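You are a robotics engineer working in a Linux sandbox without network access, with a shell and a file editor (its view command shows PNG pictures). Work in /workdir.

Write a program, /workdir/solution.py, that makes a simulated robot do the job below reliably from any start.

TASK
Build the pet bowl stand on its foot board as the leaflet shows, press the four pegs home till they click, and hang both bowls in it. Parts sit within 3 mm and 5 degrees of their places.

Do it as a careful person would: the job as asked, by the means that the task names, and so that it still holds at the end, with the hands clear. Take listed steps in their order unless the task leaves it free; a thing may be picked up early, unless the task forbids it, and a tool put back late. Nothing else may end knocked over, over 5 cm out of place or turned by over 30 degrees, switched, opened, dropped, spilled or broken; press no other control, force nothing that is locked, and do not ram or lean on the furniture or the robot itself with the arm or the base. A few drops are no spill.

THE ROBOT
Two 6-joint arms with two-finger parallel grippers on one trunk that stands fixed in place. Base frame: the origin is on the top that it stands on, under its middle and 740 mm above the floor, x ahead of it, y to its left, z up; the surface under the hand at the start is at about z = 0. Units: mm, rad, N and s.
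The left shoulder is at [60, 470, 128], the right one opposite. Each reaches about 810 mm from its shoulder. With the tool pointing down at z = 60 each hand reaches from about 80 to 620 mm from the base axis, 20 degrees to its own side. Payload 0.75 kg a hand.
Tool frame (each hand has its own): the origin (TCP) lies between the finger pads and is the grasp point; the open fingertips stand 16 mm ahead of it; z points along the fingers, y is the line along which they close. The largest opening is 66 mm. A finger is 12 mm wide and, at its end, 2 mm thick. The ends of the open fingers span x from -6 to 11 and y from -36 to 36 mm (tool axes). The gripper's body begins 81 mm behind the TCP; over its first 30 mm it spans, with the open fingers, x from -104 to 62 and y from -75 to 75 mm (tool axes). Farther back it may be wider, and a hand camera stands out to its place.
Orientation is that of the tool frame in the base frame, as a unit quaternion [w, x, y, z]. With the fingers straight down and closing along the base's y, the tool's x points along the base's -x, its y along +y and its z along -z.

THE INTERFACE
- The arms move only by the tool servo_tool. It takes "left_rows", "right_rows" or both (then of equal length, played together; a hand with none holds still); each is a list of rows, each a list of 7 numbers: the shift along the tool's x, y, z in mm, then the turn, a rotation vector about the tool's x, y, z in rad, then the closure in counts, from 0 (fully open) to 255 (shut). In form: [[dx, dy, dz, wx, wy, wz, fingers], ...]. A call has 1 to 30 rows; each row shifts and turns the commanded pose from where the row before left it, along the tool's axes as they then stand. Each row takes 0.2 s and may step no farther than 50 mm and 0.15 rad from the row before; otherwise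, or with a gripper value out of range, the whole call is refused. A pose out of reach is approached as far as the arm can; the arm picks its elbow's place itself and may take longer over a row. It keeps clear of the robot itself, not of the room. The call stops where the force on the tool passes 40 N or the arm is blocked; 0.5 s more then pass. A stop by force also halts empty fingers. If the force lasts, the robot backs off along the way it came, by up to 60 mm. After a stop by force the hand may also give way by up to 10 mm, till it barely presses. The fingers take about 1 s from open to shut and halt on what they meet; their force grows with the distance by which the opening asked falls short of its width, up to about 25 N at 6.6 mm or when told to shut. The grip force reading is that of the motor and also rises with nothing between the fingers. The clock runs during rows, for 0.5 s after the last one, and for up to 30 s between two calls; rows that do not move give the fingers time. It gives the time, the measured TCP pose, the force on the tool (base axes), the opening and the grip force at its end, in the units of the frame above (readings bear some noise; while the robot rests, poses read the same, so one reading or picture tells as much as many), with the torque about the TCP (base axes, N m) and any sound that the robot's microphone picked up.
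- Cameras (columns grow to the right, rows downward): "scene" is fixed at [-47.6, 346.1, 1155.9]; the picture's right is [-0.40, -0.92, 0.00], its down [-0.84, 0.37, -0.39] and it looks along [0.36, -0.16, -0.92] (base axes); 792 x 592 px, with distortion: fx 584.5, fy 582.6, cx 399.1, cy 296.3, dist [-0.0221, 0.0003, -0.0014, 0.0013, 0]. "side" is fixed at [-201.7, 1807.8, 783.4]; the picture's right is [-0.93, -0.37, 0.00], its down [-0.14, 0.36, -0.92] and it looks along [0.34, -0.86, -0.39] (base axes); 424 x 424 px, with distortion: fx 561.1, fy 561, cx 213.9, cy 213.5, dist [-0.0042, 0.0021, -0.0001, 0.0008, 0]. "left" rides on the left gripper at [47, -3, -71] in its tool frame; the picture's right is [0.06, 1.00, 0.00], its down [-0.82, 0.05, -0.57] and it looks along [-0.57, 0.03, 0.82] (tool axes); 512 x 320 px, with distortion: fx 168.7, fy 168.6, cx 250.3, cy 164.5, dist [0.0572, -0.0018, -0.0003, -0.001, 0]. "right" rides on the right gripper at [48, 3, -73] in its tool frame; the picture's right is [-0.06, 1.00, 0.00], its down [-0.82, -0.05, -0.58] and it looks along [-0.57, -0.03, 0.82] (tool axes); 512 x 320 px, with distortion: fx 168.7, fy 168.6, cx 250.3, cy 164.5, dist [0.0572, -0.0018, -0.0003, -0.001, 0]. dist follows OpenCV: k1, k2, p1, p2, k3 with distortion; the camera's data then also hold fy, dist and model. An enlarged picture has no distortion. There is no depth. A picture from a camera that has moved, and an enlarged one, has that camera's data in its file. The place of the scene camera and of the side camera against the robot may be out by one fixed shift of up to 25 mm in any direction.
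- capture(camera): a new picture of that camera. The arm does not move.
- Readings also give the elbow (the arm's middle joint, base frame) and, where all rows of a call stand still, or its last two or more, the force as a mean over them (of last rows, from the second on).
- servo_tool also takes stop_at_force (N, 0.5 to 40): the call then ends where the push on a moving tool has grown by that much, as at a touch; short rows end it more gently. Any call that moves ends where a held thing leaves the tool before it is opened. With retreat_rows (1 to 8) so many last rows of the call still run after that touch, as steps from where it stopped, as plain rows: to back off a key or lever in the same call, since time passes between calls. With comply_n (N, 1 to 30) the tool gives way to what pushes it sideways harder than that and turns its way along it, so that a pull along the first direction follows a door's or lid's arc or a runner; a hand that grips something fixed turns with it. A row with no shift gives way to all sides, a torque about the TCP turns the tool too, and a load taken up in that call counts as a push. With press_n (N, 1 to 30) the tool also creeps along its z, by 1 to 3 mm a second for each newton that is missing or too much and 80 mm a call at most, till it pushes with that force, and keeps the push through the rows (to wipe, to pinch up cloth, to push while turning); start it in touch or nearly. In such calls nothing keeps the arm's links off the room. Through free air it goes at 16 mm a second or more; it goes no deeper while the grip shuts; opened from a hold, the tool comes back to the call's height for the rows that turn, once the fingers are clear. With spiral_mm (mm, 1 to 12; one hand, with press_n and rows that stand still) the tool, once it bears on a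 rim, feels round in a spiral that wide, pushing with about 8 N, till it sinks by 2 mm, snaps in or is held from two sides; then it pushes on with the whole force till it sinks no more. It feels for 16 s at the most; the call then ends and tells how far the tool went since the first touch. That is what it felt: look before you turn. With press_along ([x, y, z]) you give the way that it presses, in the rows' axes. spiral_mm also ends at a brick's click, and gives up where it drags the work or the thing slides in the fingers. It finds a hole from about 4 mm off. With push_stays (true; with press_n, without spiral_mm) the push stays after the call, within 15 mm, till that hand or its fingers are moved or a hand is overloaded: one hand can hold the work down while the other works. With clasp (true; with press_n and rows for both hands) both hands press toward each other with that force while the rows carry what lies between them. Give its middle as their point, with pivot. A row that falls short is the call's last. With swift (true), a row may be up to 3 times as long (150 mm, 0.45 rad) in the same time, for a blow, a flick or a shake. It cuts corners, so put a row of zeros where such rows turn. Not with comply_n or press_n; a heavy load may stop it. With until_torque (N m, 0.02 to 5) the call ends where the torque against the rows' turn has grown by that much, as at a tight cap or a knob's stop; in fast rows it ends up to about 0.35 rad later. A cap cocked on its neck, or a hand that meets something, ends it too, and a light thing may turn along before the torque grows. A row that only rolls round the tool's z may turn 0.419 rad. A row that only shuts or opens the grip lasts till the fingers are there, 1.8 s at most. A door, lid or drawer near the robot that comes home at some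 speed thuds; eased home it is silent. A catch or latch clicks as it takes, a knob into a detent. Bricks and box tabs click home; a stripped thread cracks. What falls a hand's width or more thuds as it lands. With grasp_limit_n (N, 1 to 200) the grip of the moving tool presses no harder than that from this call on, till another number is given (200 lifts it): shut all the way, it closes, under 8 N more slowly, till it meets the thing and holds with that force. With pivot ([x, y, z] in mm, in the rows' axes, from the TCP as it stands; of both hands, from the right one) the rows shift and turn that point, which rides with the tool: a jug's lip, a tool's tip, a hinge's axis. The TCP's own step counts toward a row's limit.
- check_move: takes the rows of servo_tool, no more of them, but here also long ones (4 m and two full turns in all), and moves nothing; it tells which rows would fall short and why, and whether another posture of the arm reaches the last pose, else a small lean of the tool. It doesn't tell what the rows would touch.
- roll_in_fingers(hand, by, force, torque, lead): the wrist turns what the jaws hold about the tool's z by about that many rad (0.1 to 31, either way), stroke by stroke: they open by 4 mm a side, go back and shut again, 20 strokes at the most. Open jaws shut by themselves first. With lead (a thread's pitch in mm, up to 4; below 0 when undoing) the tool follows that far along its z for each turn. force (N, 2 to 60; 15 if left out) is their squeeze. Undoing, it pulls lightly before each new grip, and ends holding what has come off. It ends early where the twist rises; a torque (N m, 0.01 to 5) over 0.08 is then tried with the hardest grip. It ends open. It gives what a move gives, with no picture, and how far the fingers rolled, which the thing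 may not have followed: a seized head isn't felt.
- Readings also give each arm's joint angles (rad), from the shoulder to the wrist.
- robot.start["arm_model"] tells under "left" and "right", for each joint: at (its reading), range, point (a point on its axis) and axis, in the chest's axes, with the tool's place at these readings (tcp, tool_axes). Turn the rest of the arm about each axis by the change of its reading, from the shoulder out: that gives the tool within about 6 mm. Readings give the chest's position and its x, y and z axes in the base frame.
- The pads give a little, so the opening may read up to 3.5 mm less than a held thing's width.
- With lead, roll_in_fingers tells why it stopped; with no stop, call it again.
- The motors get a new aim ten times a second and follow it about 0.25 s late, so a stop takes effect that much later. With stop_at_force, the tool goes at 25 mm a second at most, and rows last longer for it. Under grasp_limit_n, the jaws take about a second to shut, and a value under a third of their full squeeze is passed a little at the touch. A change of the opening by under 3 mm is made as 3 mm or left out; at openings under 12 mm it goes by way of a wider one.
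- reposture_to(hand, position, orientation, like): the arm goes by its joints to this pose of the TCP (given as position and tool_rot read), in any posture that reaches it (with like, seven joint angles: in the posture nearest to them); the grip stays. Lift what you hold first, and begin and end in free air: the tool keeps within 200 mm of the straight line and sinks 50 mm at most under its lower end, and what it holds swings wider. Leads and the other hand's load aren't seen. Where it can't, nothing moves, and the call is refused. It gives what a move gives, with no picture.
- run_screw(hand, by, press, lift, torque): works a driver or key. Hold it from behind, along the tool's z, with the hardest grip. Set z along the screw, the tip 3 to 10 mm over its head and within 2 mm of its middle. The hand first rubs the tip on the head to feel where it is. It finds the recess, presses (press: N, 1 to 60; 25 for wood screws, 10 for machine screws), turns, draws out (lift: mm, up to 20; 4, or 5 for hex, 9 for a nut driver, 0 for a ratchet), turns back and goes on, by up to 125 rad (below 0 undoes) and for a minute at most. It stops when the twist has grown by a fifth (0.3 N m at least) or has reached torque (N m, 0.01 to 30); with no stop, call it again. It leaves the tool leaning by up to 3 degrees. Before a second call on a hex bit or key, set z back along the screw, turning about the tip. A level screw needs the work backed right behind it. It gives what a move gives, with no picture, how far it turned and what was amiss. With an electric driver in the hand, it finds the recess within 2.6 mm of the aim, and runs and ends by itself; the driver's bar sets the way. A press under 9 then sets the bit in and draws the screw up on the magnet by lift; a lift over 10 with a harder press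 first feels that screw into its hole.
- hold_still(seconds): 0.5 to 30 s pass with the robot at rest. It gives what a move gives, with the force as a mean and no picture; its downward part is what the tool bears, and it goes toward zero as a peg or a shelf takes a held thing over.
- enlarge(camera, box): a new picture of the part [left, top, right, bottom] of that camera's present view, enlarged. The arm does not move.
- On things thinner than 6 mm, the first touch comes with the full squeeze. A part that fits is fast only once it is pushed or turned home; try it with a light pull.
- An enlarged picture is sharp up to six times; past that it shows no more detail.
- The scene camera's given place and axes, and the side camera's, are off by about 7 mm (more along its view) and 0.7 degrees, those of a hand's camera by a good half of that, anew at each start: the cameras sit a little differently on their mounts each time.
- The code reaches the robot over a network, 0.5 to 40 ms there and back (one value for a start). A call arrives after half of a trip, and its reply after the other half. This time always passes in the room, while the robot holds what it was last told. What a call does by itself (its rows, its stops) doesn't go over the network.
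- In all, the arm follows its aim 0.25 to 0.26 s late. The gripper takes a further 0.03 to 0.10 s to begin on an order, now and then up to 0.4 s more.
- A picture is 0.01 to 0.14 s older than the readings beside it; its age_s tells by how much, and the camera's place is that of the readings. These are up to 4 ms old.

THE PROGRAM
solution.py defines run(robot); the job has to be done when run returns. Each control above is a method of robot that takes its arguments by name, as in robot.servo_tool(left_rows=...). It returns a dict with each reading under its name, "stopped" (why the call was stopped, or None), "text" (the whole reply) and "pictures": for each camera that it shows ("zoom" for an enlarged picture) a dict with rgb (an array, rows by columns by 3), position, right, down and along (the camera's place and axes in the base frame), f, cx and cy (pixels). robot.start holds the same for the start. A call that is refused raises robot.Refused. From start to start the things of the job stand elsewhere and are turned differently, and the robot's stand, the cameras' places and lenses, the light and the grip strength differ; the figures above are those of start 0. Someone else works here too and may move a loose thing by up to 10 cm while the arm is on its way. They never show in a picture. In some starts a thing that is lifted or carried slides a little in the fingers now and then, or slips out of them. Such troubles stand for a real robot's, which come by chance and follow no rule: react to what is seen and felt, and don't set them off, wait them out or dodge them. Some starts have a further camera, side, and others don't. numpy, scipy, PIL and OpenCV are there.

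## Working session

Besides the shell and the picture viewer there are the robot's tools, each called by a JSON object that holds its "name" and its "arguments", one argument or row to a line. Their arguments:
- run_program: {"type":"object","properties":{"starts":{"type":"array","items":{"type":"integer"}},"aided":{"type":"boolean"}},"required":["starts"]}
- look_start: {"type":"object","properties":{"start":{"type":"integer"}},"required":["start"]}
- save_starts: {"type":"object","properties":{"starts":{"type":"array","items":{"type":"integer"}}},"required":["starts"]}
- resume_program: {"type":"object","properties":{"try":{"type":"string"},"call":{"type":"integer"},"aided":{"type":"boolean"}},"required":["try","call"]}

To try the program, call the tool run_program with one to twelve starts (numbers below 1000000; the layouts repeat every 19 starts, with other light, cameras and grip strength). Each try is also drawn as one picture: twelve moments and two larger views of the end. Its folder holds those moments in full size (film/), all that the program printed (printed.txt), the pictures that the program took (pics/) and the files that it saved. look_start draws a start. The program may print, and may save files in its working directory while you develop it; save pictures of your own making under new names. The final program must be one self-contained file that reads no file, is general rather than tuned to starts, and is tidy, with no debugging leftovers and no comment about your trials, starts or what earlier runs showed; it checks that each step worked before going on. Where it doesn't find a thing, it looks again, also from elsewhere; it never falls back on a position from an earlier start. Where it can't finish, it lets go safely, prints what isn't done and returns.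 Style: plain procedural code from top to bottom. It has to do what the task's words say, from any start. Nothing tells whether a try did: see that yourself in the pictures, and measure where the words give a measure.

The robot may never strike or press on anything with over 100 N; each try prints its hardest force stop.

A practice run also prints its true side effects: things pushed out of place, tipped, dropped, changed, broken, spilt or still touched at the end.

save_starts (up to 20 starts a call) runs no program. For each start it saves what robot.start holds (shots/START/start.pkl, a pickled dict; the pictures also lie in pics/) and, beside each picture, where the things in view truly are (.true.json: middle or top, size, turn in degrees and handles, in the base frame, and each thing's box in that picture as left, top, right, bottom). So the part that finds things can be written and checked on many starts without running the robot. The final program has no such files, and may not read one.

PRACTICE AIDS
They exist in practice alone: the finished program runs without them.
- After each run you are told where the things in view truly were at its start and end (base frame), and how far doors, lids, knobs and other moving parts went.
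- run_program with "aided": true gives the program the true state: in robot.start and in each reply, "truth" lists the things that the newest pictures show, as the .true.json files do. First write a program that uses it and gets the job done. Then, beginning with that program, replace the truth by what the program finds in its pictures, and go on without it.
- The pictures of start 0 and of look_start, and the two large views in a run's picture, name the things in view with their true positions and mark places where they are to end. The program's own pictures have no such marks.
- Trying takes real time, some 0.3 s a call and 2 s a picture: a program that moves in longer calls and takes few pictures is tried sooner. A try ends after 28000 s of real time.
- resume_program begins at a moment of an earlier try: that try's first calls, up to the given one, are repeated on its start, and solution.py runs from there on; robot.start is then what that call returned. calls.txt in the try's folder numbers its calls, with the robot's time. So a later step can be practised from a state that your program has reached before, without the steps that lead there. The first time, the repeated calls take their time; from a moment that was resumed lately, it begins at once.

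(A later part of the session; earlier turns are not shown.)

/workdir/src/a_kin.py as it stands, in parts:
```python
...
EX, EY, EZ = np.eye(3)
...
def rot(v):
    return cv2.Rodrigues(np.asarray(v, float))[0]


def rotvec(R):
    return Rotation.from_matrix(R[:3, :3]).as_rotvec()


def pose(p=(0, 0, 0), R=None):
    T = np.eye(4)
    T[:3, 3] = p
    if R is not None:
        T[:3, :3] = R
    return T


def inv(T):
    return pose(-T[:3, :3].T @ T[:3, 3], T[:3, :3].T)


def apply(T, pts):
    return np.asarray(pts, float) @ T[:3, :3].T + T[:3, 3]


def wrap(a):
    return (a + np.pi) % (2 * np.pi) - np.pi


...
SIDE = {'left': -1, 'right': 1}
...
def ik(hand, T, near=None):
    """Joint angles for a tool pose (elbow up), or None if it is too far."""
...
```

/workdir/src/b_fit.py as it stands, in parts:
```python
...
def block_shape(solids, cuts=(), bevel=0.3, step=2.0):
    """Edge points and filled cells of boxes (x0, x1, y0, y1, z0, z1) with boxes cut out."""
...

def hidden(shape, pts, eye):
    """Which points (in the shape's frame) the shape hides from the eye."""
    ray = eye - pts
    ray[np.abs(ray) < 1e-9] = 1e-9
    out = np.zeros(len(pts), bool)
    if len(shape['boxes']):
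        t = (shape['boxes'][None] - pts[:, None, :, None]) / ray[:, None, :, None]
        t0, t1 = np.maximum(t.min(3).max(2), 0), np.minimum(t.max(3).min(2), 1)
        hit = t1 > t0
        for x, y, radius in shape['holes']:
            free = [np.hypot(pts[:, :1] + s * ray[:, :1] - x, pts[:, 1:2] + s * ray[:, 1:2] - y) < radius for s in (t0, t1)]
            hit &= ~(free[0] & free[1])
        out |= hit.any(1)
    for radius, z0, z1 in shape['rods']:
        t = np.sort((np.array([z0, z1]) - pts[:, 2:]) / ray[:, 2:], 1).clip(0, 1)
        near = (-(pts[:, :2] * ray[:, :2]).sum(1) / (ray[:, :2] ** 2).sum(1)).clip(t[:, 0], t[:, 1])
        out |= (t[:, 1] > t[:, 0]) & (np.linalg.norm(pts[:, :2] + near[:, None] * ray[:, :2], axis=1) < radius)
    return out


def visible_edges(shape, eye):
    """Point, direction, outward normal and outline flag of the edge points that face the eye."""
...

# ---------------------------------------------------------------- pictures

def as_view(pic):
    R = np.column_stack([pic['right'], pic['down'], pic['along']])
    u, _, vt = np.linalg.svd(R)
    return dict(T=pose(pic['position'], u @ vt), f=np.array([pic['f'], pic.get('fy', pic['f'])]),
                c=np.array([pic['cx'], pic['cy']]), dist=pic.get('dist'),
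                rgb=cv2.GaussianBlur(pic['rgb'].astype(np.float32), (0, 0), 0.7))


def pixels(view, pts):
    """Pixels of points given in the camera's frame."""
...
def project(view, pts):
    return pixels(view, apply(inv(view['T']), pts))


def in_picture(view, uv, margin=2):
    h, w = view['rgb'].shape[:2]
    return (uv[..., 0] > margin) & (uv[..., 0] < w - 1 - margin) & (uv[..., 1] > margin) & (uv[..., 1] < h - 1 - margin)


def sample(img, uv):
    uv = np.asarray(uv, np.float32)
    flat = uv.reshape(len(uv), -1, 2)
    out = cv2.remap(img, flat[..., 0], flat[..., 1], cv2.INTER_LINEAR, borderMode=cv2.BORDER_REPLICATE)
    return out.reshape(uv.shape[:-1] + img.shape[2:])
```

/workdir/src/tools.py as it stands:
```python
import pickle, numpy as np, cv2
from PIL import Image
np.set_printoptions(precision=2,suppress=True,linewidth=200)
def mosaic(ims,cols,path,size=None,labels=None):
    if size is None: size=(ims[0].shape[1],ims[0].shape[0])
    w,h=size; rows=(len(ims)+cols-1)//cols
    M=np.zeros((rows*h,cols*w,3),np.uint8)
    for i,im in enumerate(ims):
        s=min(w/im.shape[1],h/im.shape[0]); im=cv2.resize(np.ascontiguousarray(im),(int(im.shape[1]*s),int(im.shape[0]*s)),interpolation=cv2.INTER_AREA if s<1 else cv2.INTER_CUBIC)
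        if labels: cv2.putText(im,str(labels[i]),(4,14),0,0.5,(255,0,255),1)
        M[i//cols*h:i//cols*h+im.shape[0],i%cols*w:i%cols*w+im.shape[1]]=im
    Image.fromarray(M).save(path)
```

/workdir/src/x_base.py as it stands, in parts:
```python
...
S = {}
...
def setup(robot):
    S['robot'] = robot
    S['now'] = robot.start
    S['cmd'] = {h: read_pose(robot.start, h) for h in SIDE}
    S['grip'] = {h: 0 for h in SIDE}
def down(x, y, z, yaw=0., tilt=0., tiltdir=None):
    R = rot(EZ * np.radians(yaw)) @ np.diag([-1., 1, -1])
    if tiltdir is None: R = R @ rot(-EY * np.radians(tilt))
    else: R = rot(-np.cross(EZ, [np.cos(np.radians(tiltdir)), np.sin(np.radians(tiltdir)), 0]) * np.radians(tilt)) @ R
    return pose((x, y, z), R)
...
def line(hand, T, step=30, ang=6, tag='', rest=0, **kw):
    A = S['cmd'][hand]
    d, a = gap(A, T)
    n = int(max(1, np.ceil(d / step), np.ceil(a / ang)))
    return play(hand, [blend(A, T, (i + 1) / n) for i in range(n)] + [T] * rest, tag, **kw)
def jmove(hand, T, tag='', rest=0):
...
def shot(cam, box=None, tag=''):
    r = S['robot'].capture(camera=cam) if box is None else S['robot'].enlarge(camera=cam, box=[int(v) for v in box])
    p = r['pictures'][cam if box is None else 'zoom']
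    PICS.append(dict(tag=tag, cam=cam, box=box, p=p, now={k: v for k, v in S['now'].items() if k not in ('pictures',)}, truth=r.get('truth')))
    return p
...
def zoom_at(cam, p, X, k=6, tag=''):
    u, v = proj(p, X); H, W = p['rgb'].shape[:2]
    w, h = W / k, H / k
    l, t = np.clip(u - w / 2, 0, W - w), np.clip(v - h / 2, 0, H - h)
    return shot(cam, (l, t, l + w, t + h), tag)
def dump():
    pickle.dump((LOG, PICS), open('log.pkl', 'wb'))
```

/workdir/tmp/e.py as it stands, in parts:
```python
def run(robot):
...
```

View /workdir/tmp/a.png

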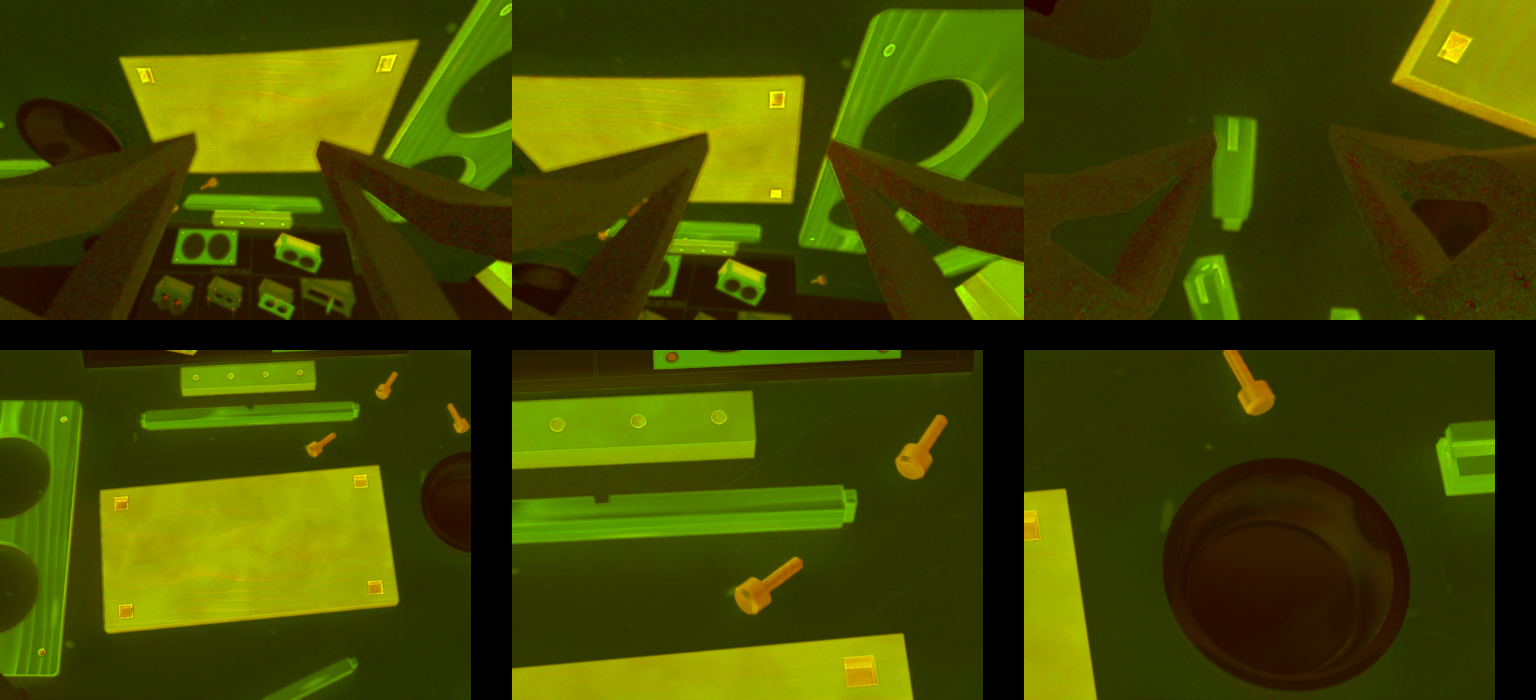

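```bash
cd /workdir; cat > src/c_loc.py <<'E'


def chroma(rgb):
    x = np.log(rgb + 6.0)
    return np.stack([x[..., 0] - x[..., 1], x[..., 1] - x[..., 2]], -1)


def bench_colour(view):
    """Chroma and brightness of the bare bench in a picture that shows much of it."""
    grid = np.stack(np.meshgrid(np.arange(120, 600, 10.), np.arange(-450, 650, 10.), [0.]), -1).reshape(-1, 3)
    seen = apply(inv(view['T']), grid)
    uv = pixels(view, seen)
    rgb = sample(view['rgb'], uv[in_picture(view, uv) & (seen[:, 2] > 50)])
    c, light = chroma(rgb), rgb.mean(1)
    plain = (c[:, 0] < np.percentile(c[:, 0], 40)) & (light > 0.6 * np.median(light))
    return np.median(c[plain], 0), np.median(light[plain])


def material_map(view, material):
    """How much each pixel looks like the material, 0 to 1."""
    if material not in view:
        if 'chroma' not in view:
            view['chroma'] = chroma(view['rgb']) - view['grey']
        a, b, light = view['chroma'][..., 0], view['chroma'][..., 1], view['rgb'].mean(2)
        ramp = lambda x, lo, hi: ((x - lo) / (hi - lo)).clip(0, 1)
        glare = ramp(light, 190, 240)
        if material == 'pine':
            m = ramp(0.5 * a + b + 0.09 * glare, 0.10, 0.22) * ramp(a - 0.45 * b, 0.21, 0.13)
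        elif material == 'board':
            m = ramp(a - 0.3 * b + 0.05 * glare, 0.14, 0.24) * ramp(b - 0.35 * a, -0.02, 0.06)
        elif material == 'peg':
            m = ramp(a, 0.14, 0.30) * ramp(a - 1.2 * b, 0.02, 0.12) * ramp(light, 150, 120)
        else:
            m = ramp(b + 0.3 * np.abs(a), 0.0, -0.04) * ramp(light, 60, 90)
        view[material] = m.astype(np.float32)
    return view[material]


def outline_field(view, material):
    """For each of twelve outward directions, the distance to the material's nearest such outline."""
    key = material + ' outline'
    if key not in view:
        m = cv2.GaussianBlur(material_map(view, material), (0, 0), 1.0)
        gx, gy = cv2.Sobel(m, cv2.CV_32F, 1, 0), cv2.Sobel(m, cv2.CV_32F, 0, 1)
        solid = (m > 0.5).astype(np.uint8)
        rim = (solid > cv2.erode(solid, np.ones((3, 3), np.uint8))) & (np.hypot(gx, gy) > 0.4)
        v, u = np.nonzero(rim)
        angle = np.arctan2(-gy[v, u], -gx[v, u])
        field = np.empty((12,) + m.shape, np.uint8)
        for k in range(12):
            near = np.abs(wrap(angle - k * np.pi / 6)) < 0.42
            img = np.ones(m.shape, np.uint8)
            img[v[near], u[near]] = 0
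            field[k] = (2 * cv2.distanceTransform(img, cv2.DIST_L2, 3)).clip(0, 255)
        view[key] = field
    return view[key]


def twist(x):
    return pose(x[:3], rot(x[3:]))


def untwist(T):
    return np.r_[T[:3, 3], rotvec(T)]


def adjoint(T):
    """Carries a small twist from T's frame to the frame that T is given in."""
    R = T[:3, :3]
    return np.block([[R, np.cross(T[:3, 3], R.T).T], [np.zeros((3, 3)), R]])


def spread(T, shift, turn, frame=None):
    """Covariance in T's frame of shifts (mm) and turns (degrees) in a frame (by default the base's axes at T)."""
    A = adjoint(inv(T) @ (pose(T[:3, 3]) if frame is None else frame))
    return A @ np.diag(np.r_[np.ones(3) * shift, np.radians(np.ones(3) * turn)] ** 2 + 1e-12) @ A.T


def edges_in_view(view, shape, T, others=()):
    """The edge points of a shape that a picture shows, with their pixels and outward normals there."""
    eye = view['T'][:3, 3]
    P, D, N, outline = visible_edges(shape, apply(inv(T), eye))
    C = inv(view['T']) @ T
    seen = apply(C, P)
    uv = pixels(view, seen)
    keep = in_picture(view, uv, 3) & (seen[:, 2] > 25)
    if view.get('blocked') is not None and keep.any():
        keep &= sample(view['blocked'], uv) == 0
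    for other, U in others:
        keep[keep] = ~hidden(other, apply(inv(U) @ T, P[keep] + 0.4 * N[keep]), apply(inv(U), eye))
    P, D, N, outline, uv = P[keep], D[keep], N[keep], outline[keep], uv[keep]
    along = pixels(view, apply(C, P + 0.1 * D)) - uv
    length = np.linalg.norm(along, axis=1, keepdims=True) + 1e-9
    normal = along[:, ::-1] * [1, -1] / length
    normal *= np.where(((pixels(view, apply(C, P + 0.1 * N)) - uv) * normal).sum(1) < 0, -1, 1)[:, None]
    return P, N, outline, uv, normal, length[:, 0] * 10


def search(view, shape, T, cov, others=(), count=900):
    """Coarse pose: of many drawn from the prior, the one whose outline best matches the material's."""
    field, rng = outline_field(view, shape['material']), np.random.default_rng(0)
    root, eye = np.linalg.cholesky(cov + 1e-12 * np.eye(6)), view['T'][:3, 3]
    mean, scatter, best = np.zeros(6), np.eye(6) * 1.3, 0.0
    for turn in range(6):
        centre = T @ twist(root @ mean)
        P, N, outline, uv, normal, _ = edges_in_view(view, shape, centre, others)
        outline[outline] = ~hidden(shape, P[outline] + 1.2 * N[outline], apply(inv(centre), eye), True)
        if outline.sum() < 8:
            return centre, 0.0
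        pick = np.flatnonzero(outline)[np.linspace(0, outline.sum() - 1, min(outline.sum(), 90)).astype(int)]
        P, bins = P[pick], np.round(np.arctan2(normal[pick, 1], normal[pick, 0]) * 6 / np.pi).astype(int) % 12
        weight = np.bincount(bins, minlength=12)[bins] ** -0.5
        z = mean + rng.standard_normal((count * (2 if turn == 0 else 1), 6)) @ np.linalg.cholesky(scatter).T
        z[0] = mean
        x = z @ root.T
        C = inv(view['T']) @ T
        moved = np.einsum('kij,nj->kni', C[:3, :3] @ Rotation.from_rotvec(x[:, 3:]).as_matrix(), P)
        uv = pixels(view, moved + apply(C, x[:, :3])[:, None])
        reach = max(1.5, 0.3 * np.median(np.linalg.norm(uv - uv[0], axis=2)))
        inside = in_picture(view, uv)
        at = np.where(inside[..., None], uv + 0.5, 0).astype(int)
        match = np.where(inside, 1 / (1 + (field[bins, at[..., 1], at[..., 0]] / (2 * reach)) ** 2), 0.3)
        score = match @ weight / weight.sum()
        order = np.argsort(0.002 * (z ** 2).sum(1) - score)[:25]
        mean, best = z[order[0]], score[order[0]]
        scatter = (z[order] - mean).T @ (z[order] - mean) / 25 + 1e-5 * np.eye(6)
    return T @ twist(root @ mean), best


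def find_edges(view, material, uv, normal, outline, reach):
    """Offsets (px) along the normals, and weights, of the three likeliest edges at each point."""
    s = np.arange(-reach - 2.5, reach + 2.51, 0.5)
    at = uv[:, None] + s[None, :, None] * normal[:, None]
    side = normal[:, None, ::-1] * [1, -1]
    rgb = sum(sample(view['rgb'], at + k * side) for k in (-1.2, 0, 1.2)) / 3
    own = sample(material_map(view, material), at)
    g = np.linalg.norm(rgb[:, 2:] - rgb[:, :-2], axis=2) * 100 / (rgb[:, 1:-1].mean(2) + 30)
    left, mid, right = g[:, 3:-5], g[:, 4:-4], g[:, 5:-3]
    inner, outer = own[:, :-10], own[:, 10:]
    strength = mid / (mid + 8) * inner * np.where(outline[:, None], 1 - 0.5 * outer, 0.5 * outer)
    strength *= (mid >= left) & (mid > right) & (mid > 1.5)
    offset = s[5:-5] + 0.25 * (left - right) / np.minimum(left - 2 * mid + right, -1e-6)
    top = np.argsort(-strength, 1)[:, :3]
    return np.take_along_axis(offset, top, 1), np.take_along_axis(strength, top, 1)


def refine(views, shape, T, prior, cov, others=(), start=1.5):
    """Fine pose from the edges in the pictures: the pose, its covariance and the share of outline found."""
    info, post, share = np.linalg.inv(cov + 1e-12 * np.eye(6)), cov, 0.0
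    for slack in (start, 0.6 * start, 0.35 * start, 0.3, 0.25):
        found = []
        for view in views:
            P, N, outline, uv, normal, scale = edges_in_view(view, shape, T, others)
            if len(P):
                C = inv(view['T']) @ T
                px = view['f'][0] / apply(C, P)[:, 2]
                tol = np.maximum(slack * px, 0.4 + 0.6 * slack)
                offset, strength = find_edges(view, shape['material'], uv, normal, outline, int(min(2.5 * np.median(tol) + 1, 30)))
                move = [pixels(view, apply(C, P + 0.01 * e)) - uv for e in np.eye(3)]
                J = np.column_stack([(m * normal).sum(1) * 100 for m in move])
                noise = np.hypot(0.3, 0.2 * px) * np.sqrt(np.maximum(1, 3 / scale))
                found.append((np.c_[J, np.cross(P, J)], offset, strength, tol, noise, outline))
        if not found:
            return T, cov, 0.0
        J, offset, strength, tol, noise, outline = map(np.concatenate, zip(*found))
        away, x, rows = untwist(inv(prior) @ T), np.zeros(6), np.arange(len(J))
        for _ in range(4):
            miss = offset - (J @ x)[:, None]
            vote = strength / (1 + (miss / tol[:, None]) ** 2) ** 2
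            pick = vote.argmax(1)
            w = vote[rows, pick] / noise ** 2
            post = np.linalg.inv(J.T @ (J * w[:, None]) + info)
            x = post @ (J.T @ (w * offset[rows, pick]) - info @ away)
        T = T @ twist(x)
        good = ((np.abs(miss) < 2 * tol[:, None]) & (strength > 0.12)).any(1)
        share = good[outline].sum() / max(outline.sum(), 15)
    return T, post, share
E
python3 - <<'E'
import re
s=open('/workdir/src/b_fit.py').read()
s=s.replace('''def hidden(shape, pts, eye):
    """Which points (in the shape's frame) the shape hides from the eye."""
    ray = eye - pts
''','''def hidden(shape, pts, eye, behind=False):
    """Which points (in the shape's frame) the shape hides from the eye, or lies behind."""
    ray = (eye - pts) * (-3.0 if behind else 1.0)
''')
open('/workdir/src/b_fit.py','w').write(s)
E
cat > tmp/meas.py <<'E'
import sys,time; sys.path.insert(0,'src')
exec(''.join(open('src/%s.py'%f).read() for f in('a_kin','b_fit','c_loc')))
from tools import *
def draw(view,shape,T,k=1,im=None,others=()):
    if im is None: im=cv2.resize(view['rgb'].astype(np.uint8),None,fx=k,fy=k,interpolation=cv2.INTER_CUBIC)
    P,N,O,uv,n,_=edges_in_view(view,shape,T,others)
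    for u,o in zip(uv,O):
        x,y=np.round((u+.5)*k-.5).astype(int); im[y:y+1,x:x+1]=(0,0,255) if o else (255,0,0)
    return im
def board(a=145,b=65,m=8.8,L=170,W=85):
    return dict(block_shape([(-L,L,-W,W,0,24)],[(x-m,x+m,y-m,y+m,6,25) for x in(-a,a) for y in(-b,b)],0.5),material='board')
def report(view,shape,T,O_only=True,R=1.2):
    P,N,O,uv,n,_=edges_in_view(view,shape,T)
    C=inv(view['T'])@T
    sc=((pixels(view,apply(C,P+0.1*N))-uv)*n).sum(1)*10
    off,st=find_edges(view,shape['material'],uv,n,O,int(R*np.median(sc))+1)
    e=off[:,0]; w=st[:,0]
    E=shape['edges']; i=np.argmin(((P[:,None]-E[None,:,:3])**2).sum(2),1); D=E[i,3:6]; Q=E[i,:3]
    key=[(int(np.abs(d).argmax()),)+tuple(np.round(p*(np.abs(d)<.5),1))+(np.sign(p@np.abs(d)) if abs(p@np.abs(d))>40 and shape['material']=='board' and p[2]>1 and abs(p[0])<169 and abs(p[1])<84 else 0,) for p,d in zip(Q,D)]
    for k in sorted(set(key)):
        m=np.array([q==k for q in key])&(w>0.1)
        if m.sum()>=3 and (O[m].mean()>.5 or not O_only): print('  %s'%'xyz'[k[0]],np.round(Q[m].mean(0),1),'N',np.round(N[m].mean(0),1),'O' if O[m].mean()>.5 else '-',m.sum(),'off %.2f sd %.2f'%(np.median(e[m]/sc[m]),np.std(e[m]/sc[m])))
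def load(run):
    LOG,PICS=pickle.load(open(run+'/log.pkl','rb')); st=pickle.load(open('shots/%d/start.pkl'%(int(run.split('start')[1])%19),'rb'))
    grey={c:bench_colour(as_view(p))[0] for c,p in st['pictures'].items()}
    for p in PICS: p['v']=dict(as_view(p['p']),grey=grey[p['cam']])
    return LOG,PICS
E
cat > tmp/t.py <<'E'
exec(open('tmp/meas.py').read())
LOG,PICS=load('runs/004_start8')
TB=pose((335,217,0),rot(EZ*np.radians(-87)))
p=[p for p in PICS if p['tag']=='foot board'][0]
v=p['v']; B=board()
cov=spread(TB,15,[1,1,2])
t=time.time();T,sc=search(v,B,TB,cov);t1=time.time();T,c,sh=refine([v],B,T,TB,cov);print(t1-t,time.time()-t1,sc,sh)
print(T,np.sqrt(np.diag(c))); report(v,B,T,False)
ims=[draw(v,B,T)]
for p in PICS:
    if p['tag'].startswith('view') and p['tag'] not in('view9','view10'):
        v=p['v']; cov=spread(TB,5,2.5,pose(v['T'][:3,3]+[0,0,100]))
        T,sc=search(v,B,TB,cov);T,c,sh=refine([v],B,T,TB,cov)
        Ct=TB@inv(T)@v['T']
        print(p['tag'],Ct[:3,3]-v['T'][:3,3],np.degrees(rotvec(Ct@inv(v['T']))),'%.2f %.2f'%(sc,sh),np.sqrt(np.diag(c))*[1,1,1,57,57,57])
        if len(ims)<6: ims.append(draw(v,B,T,2))
mosaic(ims,2,'tmp/a.png',size=(720,450))
E
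python3 tmp/t.py
```

```text
0.17026329040527344 0.040701866149902344 0.9651066557635509 0.924496644295302
[[  0.03   1.    -0.01 313.22]
 [ -1.     0.03  -0.   206.97]
 [ -0.     0.01   1.   -23.33]
 [  0.     0.     0.     1.  ]] [0.05 0.1  0.29 0.   0.   0.  ]
  x [ -0. -85.   0.] N [ 0.  -1.  -0.2] O 170 off -0.27 sd 0.27
  x [ -0. -85.  24.] N [ 0.  -1.  -0.2] - 170 off 0.13 sd 0.13
  x [-145.   -73.8   24. ] N [0.  1.  0.2] O 8 off -0.12 sd 0.07
  x [145.  -73.8  24. ] N [0.  1.  0.2] O 8 off -0.16 sd 0.07
  x [-146.7  -56.2    6. ] N [ 0.  -1.  -0.2] - 7 off 0.57 sd 0.43
  x [146.  -56.2   6. ] N [ 0.  -1.  -0.2] - 8 off 0.75 sd 0.62
  x [-144.   -56.2   24. ] N [ 0.  -1.  -0.2] - 5 off 0.07 sd 0.24
  x [142.6 -56.2  24. ] N [ 0.  -1.  -0.2] - 3 off 0.17 sd 0.66
  x [-144.7   56.2   24. ] N [0.  0.9 0.3] O 6 off 1.51 sd 1.25
  x [-146.    73.8    6. ] N [ 0.  -0.9 -0.3] - 8 off -0.19 sd 0.43
  x [146.   73.8   6. ] N [ 0.  -0.9 -0.3] - 8 off -0.30 sd 0.13
  x [-145.    73.8   24. ] N [ 0.  -0.9 -0.3] - 8 off -0.26 sd 0.14
  x [145.   73.8  24. ] N [ 0.  -0.9 -0.3] - 8 off -0.34 sd 0.09
  x [-0. 85. 24.] N [0.  0.9 0.3] O 170 off -0.03 sd 0.08
  y [-170.    -0.4   24. ] N [-1.   0.   0.1] O 76 off 1.39 sd 0.65
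  y [-153.8  -63.     6. ] N [ 1.   0.  -0.1] - 7 off -0.83 sd 0.35
  y [-153.8   67.9    6. ] N [ 1.   0.  -0.1] - 6 off -0.68 sd 0.61
  y [-153.8  -65.    24. ] N [ 1.   0.  -0.1] - 8 off -0.38 sd 0.13
  y [-153.8   65.    24. ] N [ 1.   0.  -0.1] - 8 off -0.51 sd 0.18
  y [-136.2  -65.    24. ] N [-1.   0.   0.1] O 8 off 0.64 sd 0.09
  y [-136.2   65.    24. ] N [-1.   0.   0.1] O 8 off 0.34 sd 0.37
  y [136.2 -65.   24. ] N [1.  0.  0.1] O 8 off 0.70 sd 0.12
  y [136.2  65.   24. ] N [1.  0.  0.1] O 8 off 0.61 sd 0.07
  y [153.8 -62.4   6. ] N [-1.   0.  -0.1] - 6 off 0.76 sd 0.43
  y [153.8  67.9   6. ] N [-1.   0.  -0.1] - 6 off -1.55 sd 0.66
  y [153.8 -65.   24. ] N [-1.   0.  -0.1] - 8 off 0.75 sd 0.08
  y [153.8  65.   24. ] N [-1.   0.  -0.1] - 8 off 1.04 sd 0.12
  y [170.   0.  24.] N [1.  0.  0.2] O 84 off 0.04 sd 0.16
  z [-170.  -85.   12.] N [-0.8 -0.6  0. ] O 12 off 1.30 sd 0.45
  z [-153.8  -56.2   15. ] N [0.9 0.5 0. ] - 9 off 0.18 sd 0.52
  z [-153.8   73.8   15. ] N [0.9 0.4 0. ] - 9 off -0.67 sd 0.68
  z [153.8 -56.2  15. ] N [-0.9  0.5  0. ] - 9 off -0.88 sd 0.95
  z [153.8  73.8  15. ] N [-0.9  0.4  0. ] - 9 off 0.54 sd 0.60
  z [170. -85.  12.] N [ 0.8 -0.6  0. ] O 12 off 0.20 sd 0.40
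view0 [-1.76 -2.78 -2.03] [-3.04  1.83 -2.93] 0.79 0.77 [0.35 0.06 0.12 0.12 0.21 0.03]
view1 [-3.21 -1.19 -6.  ] [-2.64  0.59 -2.6 ] 0.99 0.94 [0.23 0.09 0.13 0.25 0.06 0.04]
view2 [-0.95  1.03 -0.49] [-3.66  1.26 -2.88] 0.80 0.86 [0.06 0.1  0.15 0.27 0.07 0.04]
view3 [-1.28 -5.73 -1.1 ] [-2.83  1.13 -2.42] 0.74 0.65 [0.11 0.11 0.27 0.24 0.11 0.05]
view4 [ 2.06 -1.99  3.74] [-2.66  3.48 -2.75] 0.75 0.71 [0.14 0.16 0.43 0.23 0.15 0.05]
view5 [-2.77  0.3  -4.6 ] [-2.37  0.92 -2.92] 0.99 0.89 [0.18 0.3  0.65 0.42 0.3  0.14]
view6 [ 0.55  0.57 -5.15] [-2.47 -0.14 -2.64] 0.64 0.55 [0.17 0.23 0.39 0.29 0.11 0.09]
view7 [-2.35 -1.86 -1.91] [-4.86  1.25 -1.99] 0.68 0.67 [0.25 0.06 0.11 0.1  0.12 0.03]
view8 [-0.62 -3.   -1.23] [-1.21  0.71 -2.  ] 0.95 0.95 [0.99 0.75 0.51 0.34 0.36 0.37]
```

```bash
cd /workdir; cat > tmp/e.py <<'E'
def rail(L,B,H,notch=False):
    return dict(block_shape([(-B,B,-7,7,0,H),(-L,L,-4,4,0,H)],[(-4.5,4.5,2,8,8,H+1)] if notch else [],1.0),material='pine')
SH={'foot board':dict(block_shape([(-170,170,-85,85,0,24)],[(x-8.5,x+8.5,y-8.5,y+8.5,6,25) for x in(-144,144) for y in(-65,65)],0.5),material='board'),
 'long rail':rail(136.5,129.5,28),'end rail':rail(57.5,50.5,28),'narrow cross rail':rail(63.5,58.5,20),
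 'leg':dict(block_shape([(-15,15,-15,15,17,107),(-8,8,-8,8,0,17)],[],0.3),material='pine'),
 'top':dict(block_shape([(-170,170,-85,85,0,14)],[],1.0),material='pine')}
def aim(hand,X,az,pitch,dist,tilt):
    # camera at azimuth az from X, looking down by pitch from the vertical
    a=np.radians(az); e=np.array([np.cos(a),np.sin(a),0]); p=np.radians(pitch)
    C=np.asarray(X)+dist*(e*np.sin(p)+EZ*np.cos(p))
    T=down(0,0,0,az+180,tilt); T[:3,3]=C-T[:3,:3]@[47,0,-72]
    return T
def metro(hand,name,TT,X,az,pitch,dist,tilt,tag,ks=(6,)):
    Xw=apply(TT,X); T=aim(hand,Xw,az,pitch,dist,tilt)
    print(tag,T[:3,3].round(),ik(hand,T))
    if ik(hand,T) is None: return
    U=S['cmd'][hand].copy(); U[2,3]=max(U[2,3],130); line(hand,U)
    U=T.copy(); U[2,3]=max(U[2,3],130); jmove(hand,U); line(hand,T,rest=3)
    p=shot(hand,tag=tag); v=dict(as_view(p),grey=GREY[hand])
    if name:
        cov=spread(TT,5,2.5,pose(v['T'][:3,3]+[0,0,100]))
        T1,sc=search(v,SH[name],TT,cov); T1,c,sh=refine([v],SH[name],T1,TT,cov); print(sc,sh)
    else: T1=TT
    PICS[-1]['T']=T1
    for k in ks:
        u,w=project(v,apply(T1,X)); W,H=512/k,320/k
        l,t=np.clip(u-W/2,0,512-W),np.clip(w-H/2,0,320-H)
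        shot(hand,(l,t,l+W,t+H),tag+'z'); PICS[-1]['T']=T1
GREY={}
def run(robot):
    setup(robot)
    for c,p in robot.start['pictures'].items(): GREY[c]=bench_colour(as_view(p))[0]
    P=lambda x,y,yaw:pose((x,y,0),rot(EZ*np.radians(yaw)))
    TB=P(335,217,-87)
    metro('left','foot board',TB,(-144,-65,24),180,8,112,0,'mort',(6,2))
    metro('left','foot board',TB,(144,-65,24),90,8,112,0,'mort',(6,2))
    TT=P(371,513,-3)
    metro('left','top',TT,(144,-65,14),180,8,112,0,'tophole',(6,2))
    metro('left','top',TT,(0,0,14),180,8,260,0,'top',(1.5,))
    TL=P(139,224,-67)
    metro('left','long rail',TL,(133,0,28),113,5,112,0,'long_top',(6,))
    metro('left','long rail',TL,(0,0,28),113,5,112,0,'notch_top',(6,))
    metro('left','long rail',TL,(133,0,14),23,60,130,30,'long_side',(4,))
    metro('left','long rail',TL,(0,0,14),23,60,130,30,'notch_side',(4,))
    metro('left','long rail',TL,(136,0,14),-67,60,130,30,'long_end',(4,))
    TE=P(518,702,-27)
    metro('left','end rail',TE,(0,0,28),243,5,125,0,'end_top',(2.5,))
    jmove('left',down(300,300,250))
    TG=pose((165,-91,15),rot(EZ*np.radians(-151))@rot(-EX*np.pi/2))@pose((0,0,-53.5))
    print(apply(TG,[(0,0,0),(0,0,107)]))
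    if apply(TG,(0,0,0))[1]>-91: TG=TG@pose((0,0,107),rot(EX*np.pi))
    metro('right','leg',TG,(0,0,95),209,5,127,0,'leg_slot',(4,))
    metro('right','leg',TG,(0,0,10),209,5,127,0,'leg_tenon',(4,))
    metro('right','leg',TG,(0,0,107),119,60,140,30,'leg_end',(4,))
    metro('right',None,P(369,-56,0),(0,0,20),230,20,220,0,'bowl',(1.5,))
    jmove('right',down(300,-200,250))
    for g in (0,60,120,170,210,255):
        S['grip']={'left':g,'right':g}
        r=robot.servo_tool(left_rows=[[0]*6+[g]]*3,right_rows=[[0]*6+[g]]*3); S['now']=r
        print(g,r['left_gripper_width'],r['right_gripper_width'],r['left_grip_force'],r['t'])
        for h in SIDE: shot(h,tag='grip%d'%g)
    # look at the left gripper with the right camera
    S['grip']={'left':0,'right':0}
    for yaw in(0,90):
        jmove('left',down(300,90,200,yaw),rest=2)
        T=down(0,0,0,90,55); T[:3,3]=(300,-120,260)
        jmove('right',T,rest=2)
        p=shot('right',tag='lookL'); zoom_at('right',p,(300,90,260),2,tag='lookLz')
    dump()
E
cat src/a_kin.py src/b_fit.py src/c_loc.py src/x_base.py tmp/e.py > solution.py
```

```text
(no output)
```

{"name": "run_program", "arguments": {
  "starts": [8]
}}

```text
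start 8: the program ran to its end; ended at 104 s after 102 calls; force stops 0; side effects: none; picture: runs/005_start8/film.png
truly, at the start (base frame, mm): foot board middle [335.0, 217.0, 12.0], turned -87.0 degrees; stand leg middle [165.0, -91.0, 15.0], turned -151.0 degrees; stand leg middle [204.0, -242.0, 15.0], turned -136.0 degrees; stand leg middle [365.0, -243.0, 15.0], turned -147.0 degrees; stand leg middle [437.0, -210.0, 15.0], turned -169.0 degrees; long rail middle [139.0, 224.0, 14.0], turned -67.0 degrees; end rail middle [151.0, 637.0, 14.0], turned -6.0 degrees; long rail middle [505.0, 205.0, 14.0], turned -90.0 degrees; end rail middle [518.0, 702.0, 14.0], turned -27.0 degrees; narrow cross rail middle [566.0, -306.0, 10.0], turned 55.0 degrees; two-hole stand top middle [371.0, 513.0, 7.0], turned -3.0 degrees; steel pet bowl middle [369.0, -56.0, 20.0], turned -173.0 degrees; steel pet bowl middle [648.0, -115.0, 20.0], turned -74.0 degrees; dark peg middle [466.0, 116.0, 7.0], turned -2.0 degrees; dark peg middle [683.0, 479.0, 7.0], turned 18.0 degrees; dark peg middle [543.0, 26.0, 7.0], turned 15.0 degrees
truly, at the end (base frame, mm): foot board middle [335.0, 217.0, 12.0], turned -87.0 degrees; stand leg middle [165.0, -91.0, 15.0], turned -151.0 degrees; stand leg middle [204.0, -242.0, 15.0], turned -136.0 degrees; stand leg middle [365.0, -243.0, 15.0], turned -147.0 degrees; stand leg middle [437.0, -210.0, 15.0], turned -169.0 degrees; long rail middle [139.0, 224.0, 14.0], turned -67.0 degrees; end rail middle [151.0, 637.0, 14.0], turned -6.0 degrees; long rail middle [505.0, 205.0, 14.0], turned -90.0 degrees; end rail middle [518.0, 702.0, 14.0], turned -27.0 degrees; narrow cross rail middle [566.0, -306.0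, 10.0], turned 55.0 degrees; two-hole stand top middle [371.0, 513.0, 7.0], turned -3.0 degrees; steel pet bowl middle [369.0, -56.0, 20.0], turned -173.0 degrees; steel pet bowl middle [648.0, -115.0, 20.0], turned -74.0 degrees; dark peg middle [466.0, 116.0, 7.0], turned -2.0 degrees; dark peg middle [683.0, 479.0, 7.0], turned 18.0 degrees; dark peg middle [543.0, 26.0, 7.0], turned 15.0 degrees
mort [294. 357.  63.] [ 0.44854713 -0.15286067  2.33019002 -0.          0.9642633   0.44854713]
0.785034882694115 0.7419354838709677
mort [278.  38.  63.] [ 1.10378676  0.5148461   1.38598944 -0.          1.24075711 -0.46700956]
0.9889779705303524 0.944
tophole [543. 441.  53.] [ 0.06091559  0.52776226  1.3992786  -0.          1.21455179  0.06091559]
0.9508264664519634 0.9819819819819819
top [382. 513. 199.] [-0.13283037 -0.10896548  1.79191375 -0.          1.45864439 -0.13283037]
0.9755450743647215 1.0
long_top [206.  67.  68.] [ 1.22404637  0.33611481  1.66206299 -0.          1.14341486  0.05467577]
0.8494692978274274 1.0
notch_top [154. 190.  68.] [ 1.2486471  -0.05182676  2.19884079 -0.          0.99457862  0.0792765 ]
0.8945187603321252 0.9349593495934959
long_side [224. 116.  40.] [ 0.8891476   0.3623389   1.82869952  0.5492147   1.16925871 -2.1264215 ]
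0.7906237900056775 0.7457627118644068
notch_side [172. 238.  40.] [ 0.75775585  0.03278131  2.32677891  0.54713316  1.07758847 -2.31850106]
0.7723088259116204 0.5648148148148148
long_end [206.  66.  40.] [ 1.21357263  0.73682812  1.16362788  0.02251575  1.76426454 -3.09897668]
0.5866814071031488 0.9869706840390879
end_top [534. 734.  81.] [-0.50809567  0.7309388   0.94480788 -0.          1.46584597  0.59146176]
0.8342647489234066 0.8607594936708861
[[ 139.06268532  -44.20784567   15.        ]
 [ 190.93731468 -137.79215433   15.        ]]
leg_slot [176. -37.  70.] [1.30821977 0.39399502 1.56294584 0.         1.1846518  0.80207429]
0.9533531854681121 0.993006993006993
leg_tenon [ 218. -112.   70.] [1.15668489 0.22527249 1.82333411 0.         1.09298605 0.6505394 ]
0.8907953166747078 0.9664429530201343
leg_end [117.  -5.  46.] [ 1.55438556  0.8220189   0.98273358 -0.2587346   1.79332915  2.62056207]
0.9099134156746885 0.7533333333333333
bowl [351. -78. 155.] [0.93290993 0.46904928 1.14941524 0.         1.52312814 0.06024531]
0 66.0 66.0 0.0 86.5
60 50.1 50.1 0.0 87.8
120 35.0 35.0 0.0 89.1
170 22.0 22.0 0.1 90.4
210 12.0 12.0 0.0 91.8
255 0.0 0.0 25.6 93.1
```

```bash
cd /workdir; cat > tmp/t.py <<'E'
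exec(open('tmp/meas.py').read())
LOG,PICS=load('runs/005_start8')
Z=[p for p in PICS if p['tag'].endswith('z') and not p['tag'].startswith('look')]
Z=[p for p in Z if not(p['tag'] in('mortz','topholez') and p['p']['f']<500)]
mosaic([p['p']['rgb'] for p in Z],3,'tmp/a.png',labels=[p['tag'] for p in Z])
Z=[p for p in PICS if p['tag'] in('grip0','grip120','grip255','lookLz')]
mosaic([p['p']['rgb'] for p in Z],2,'tmp/b.png',labels=[p['tag'] for p in Z])
E
python3 tmp/t.py
```

```text
(no output)
```

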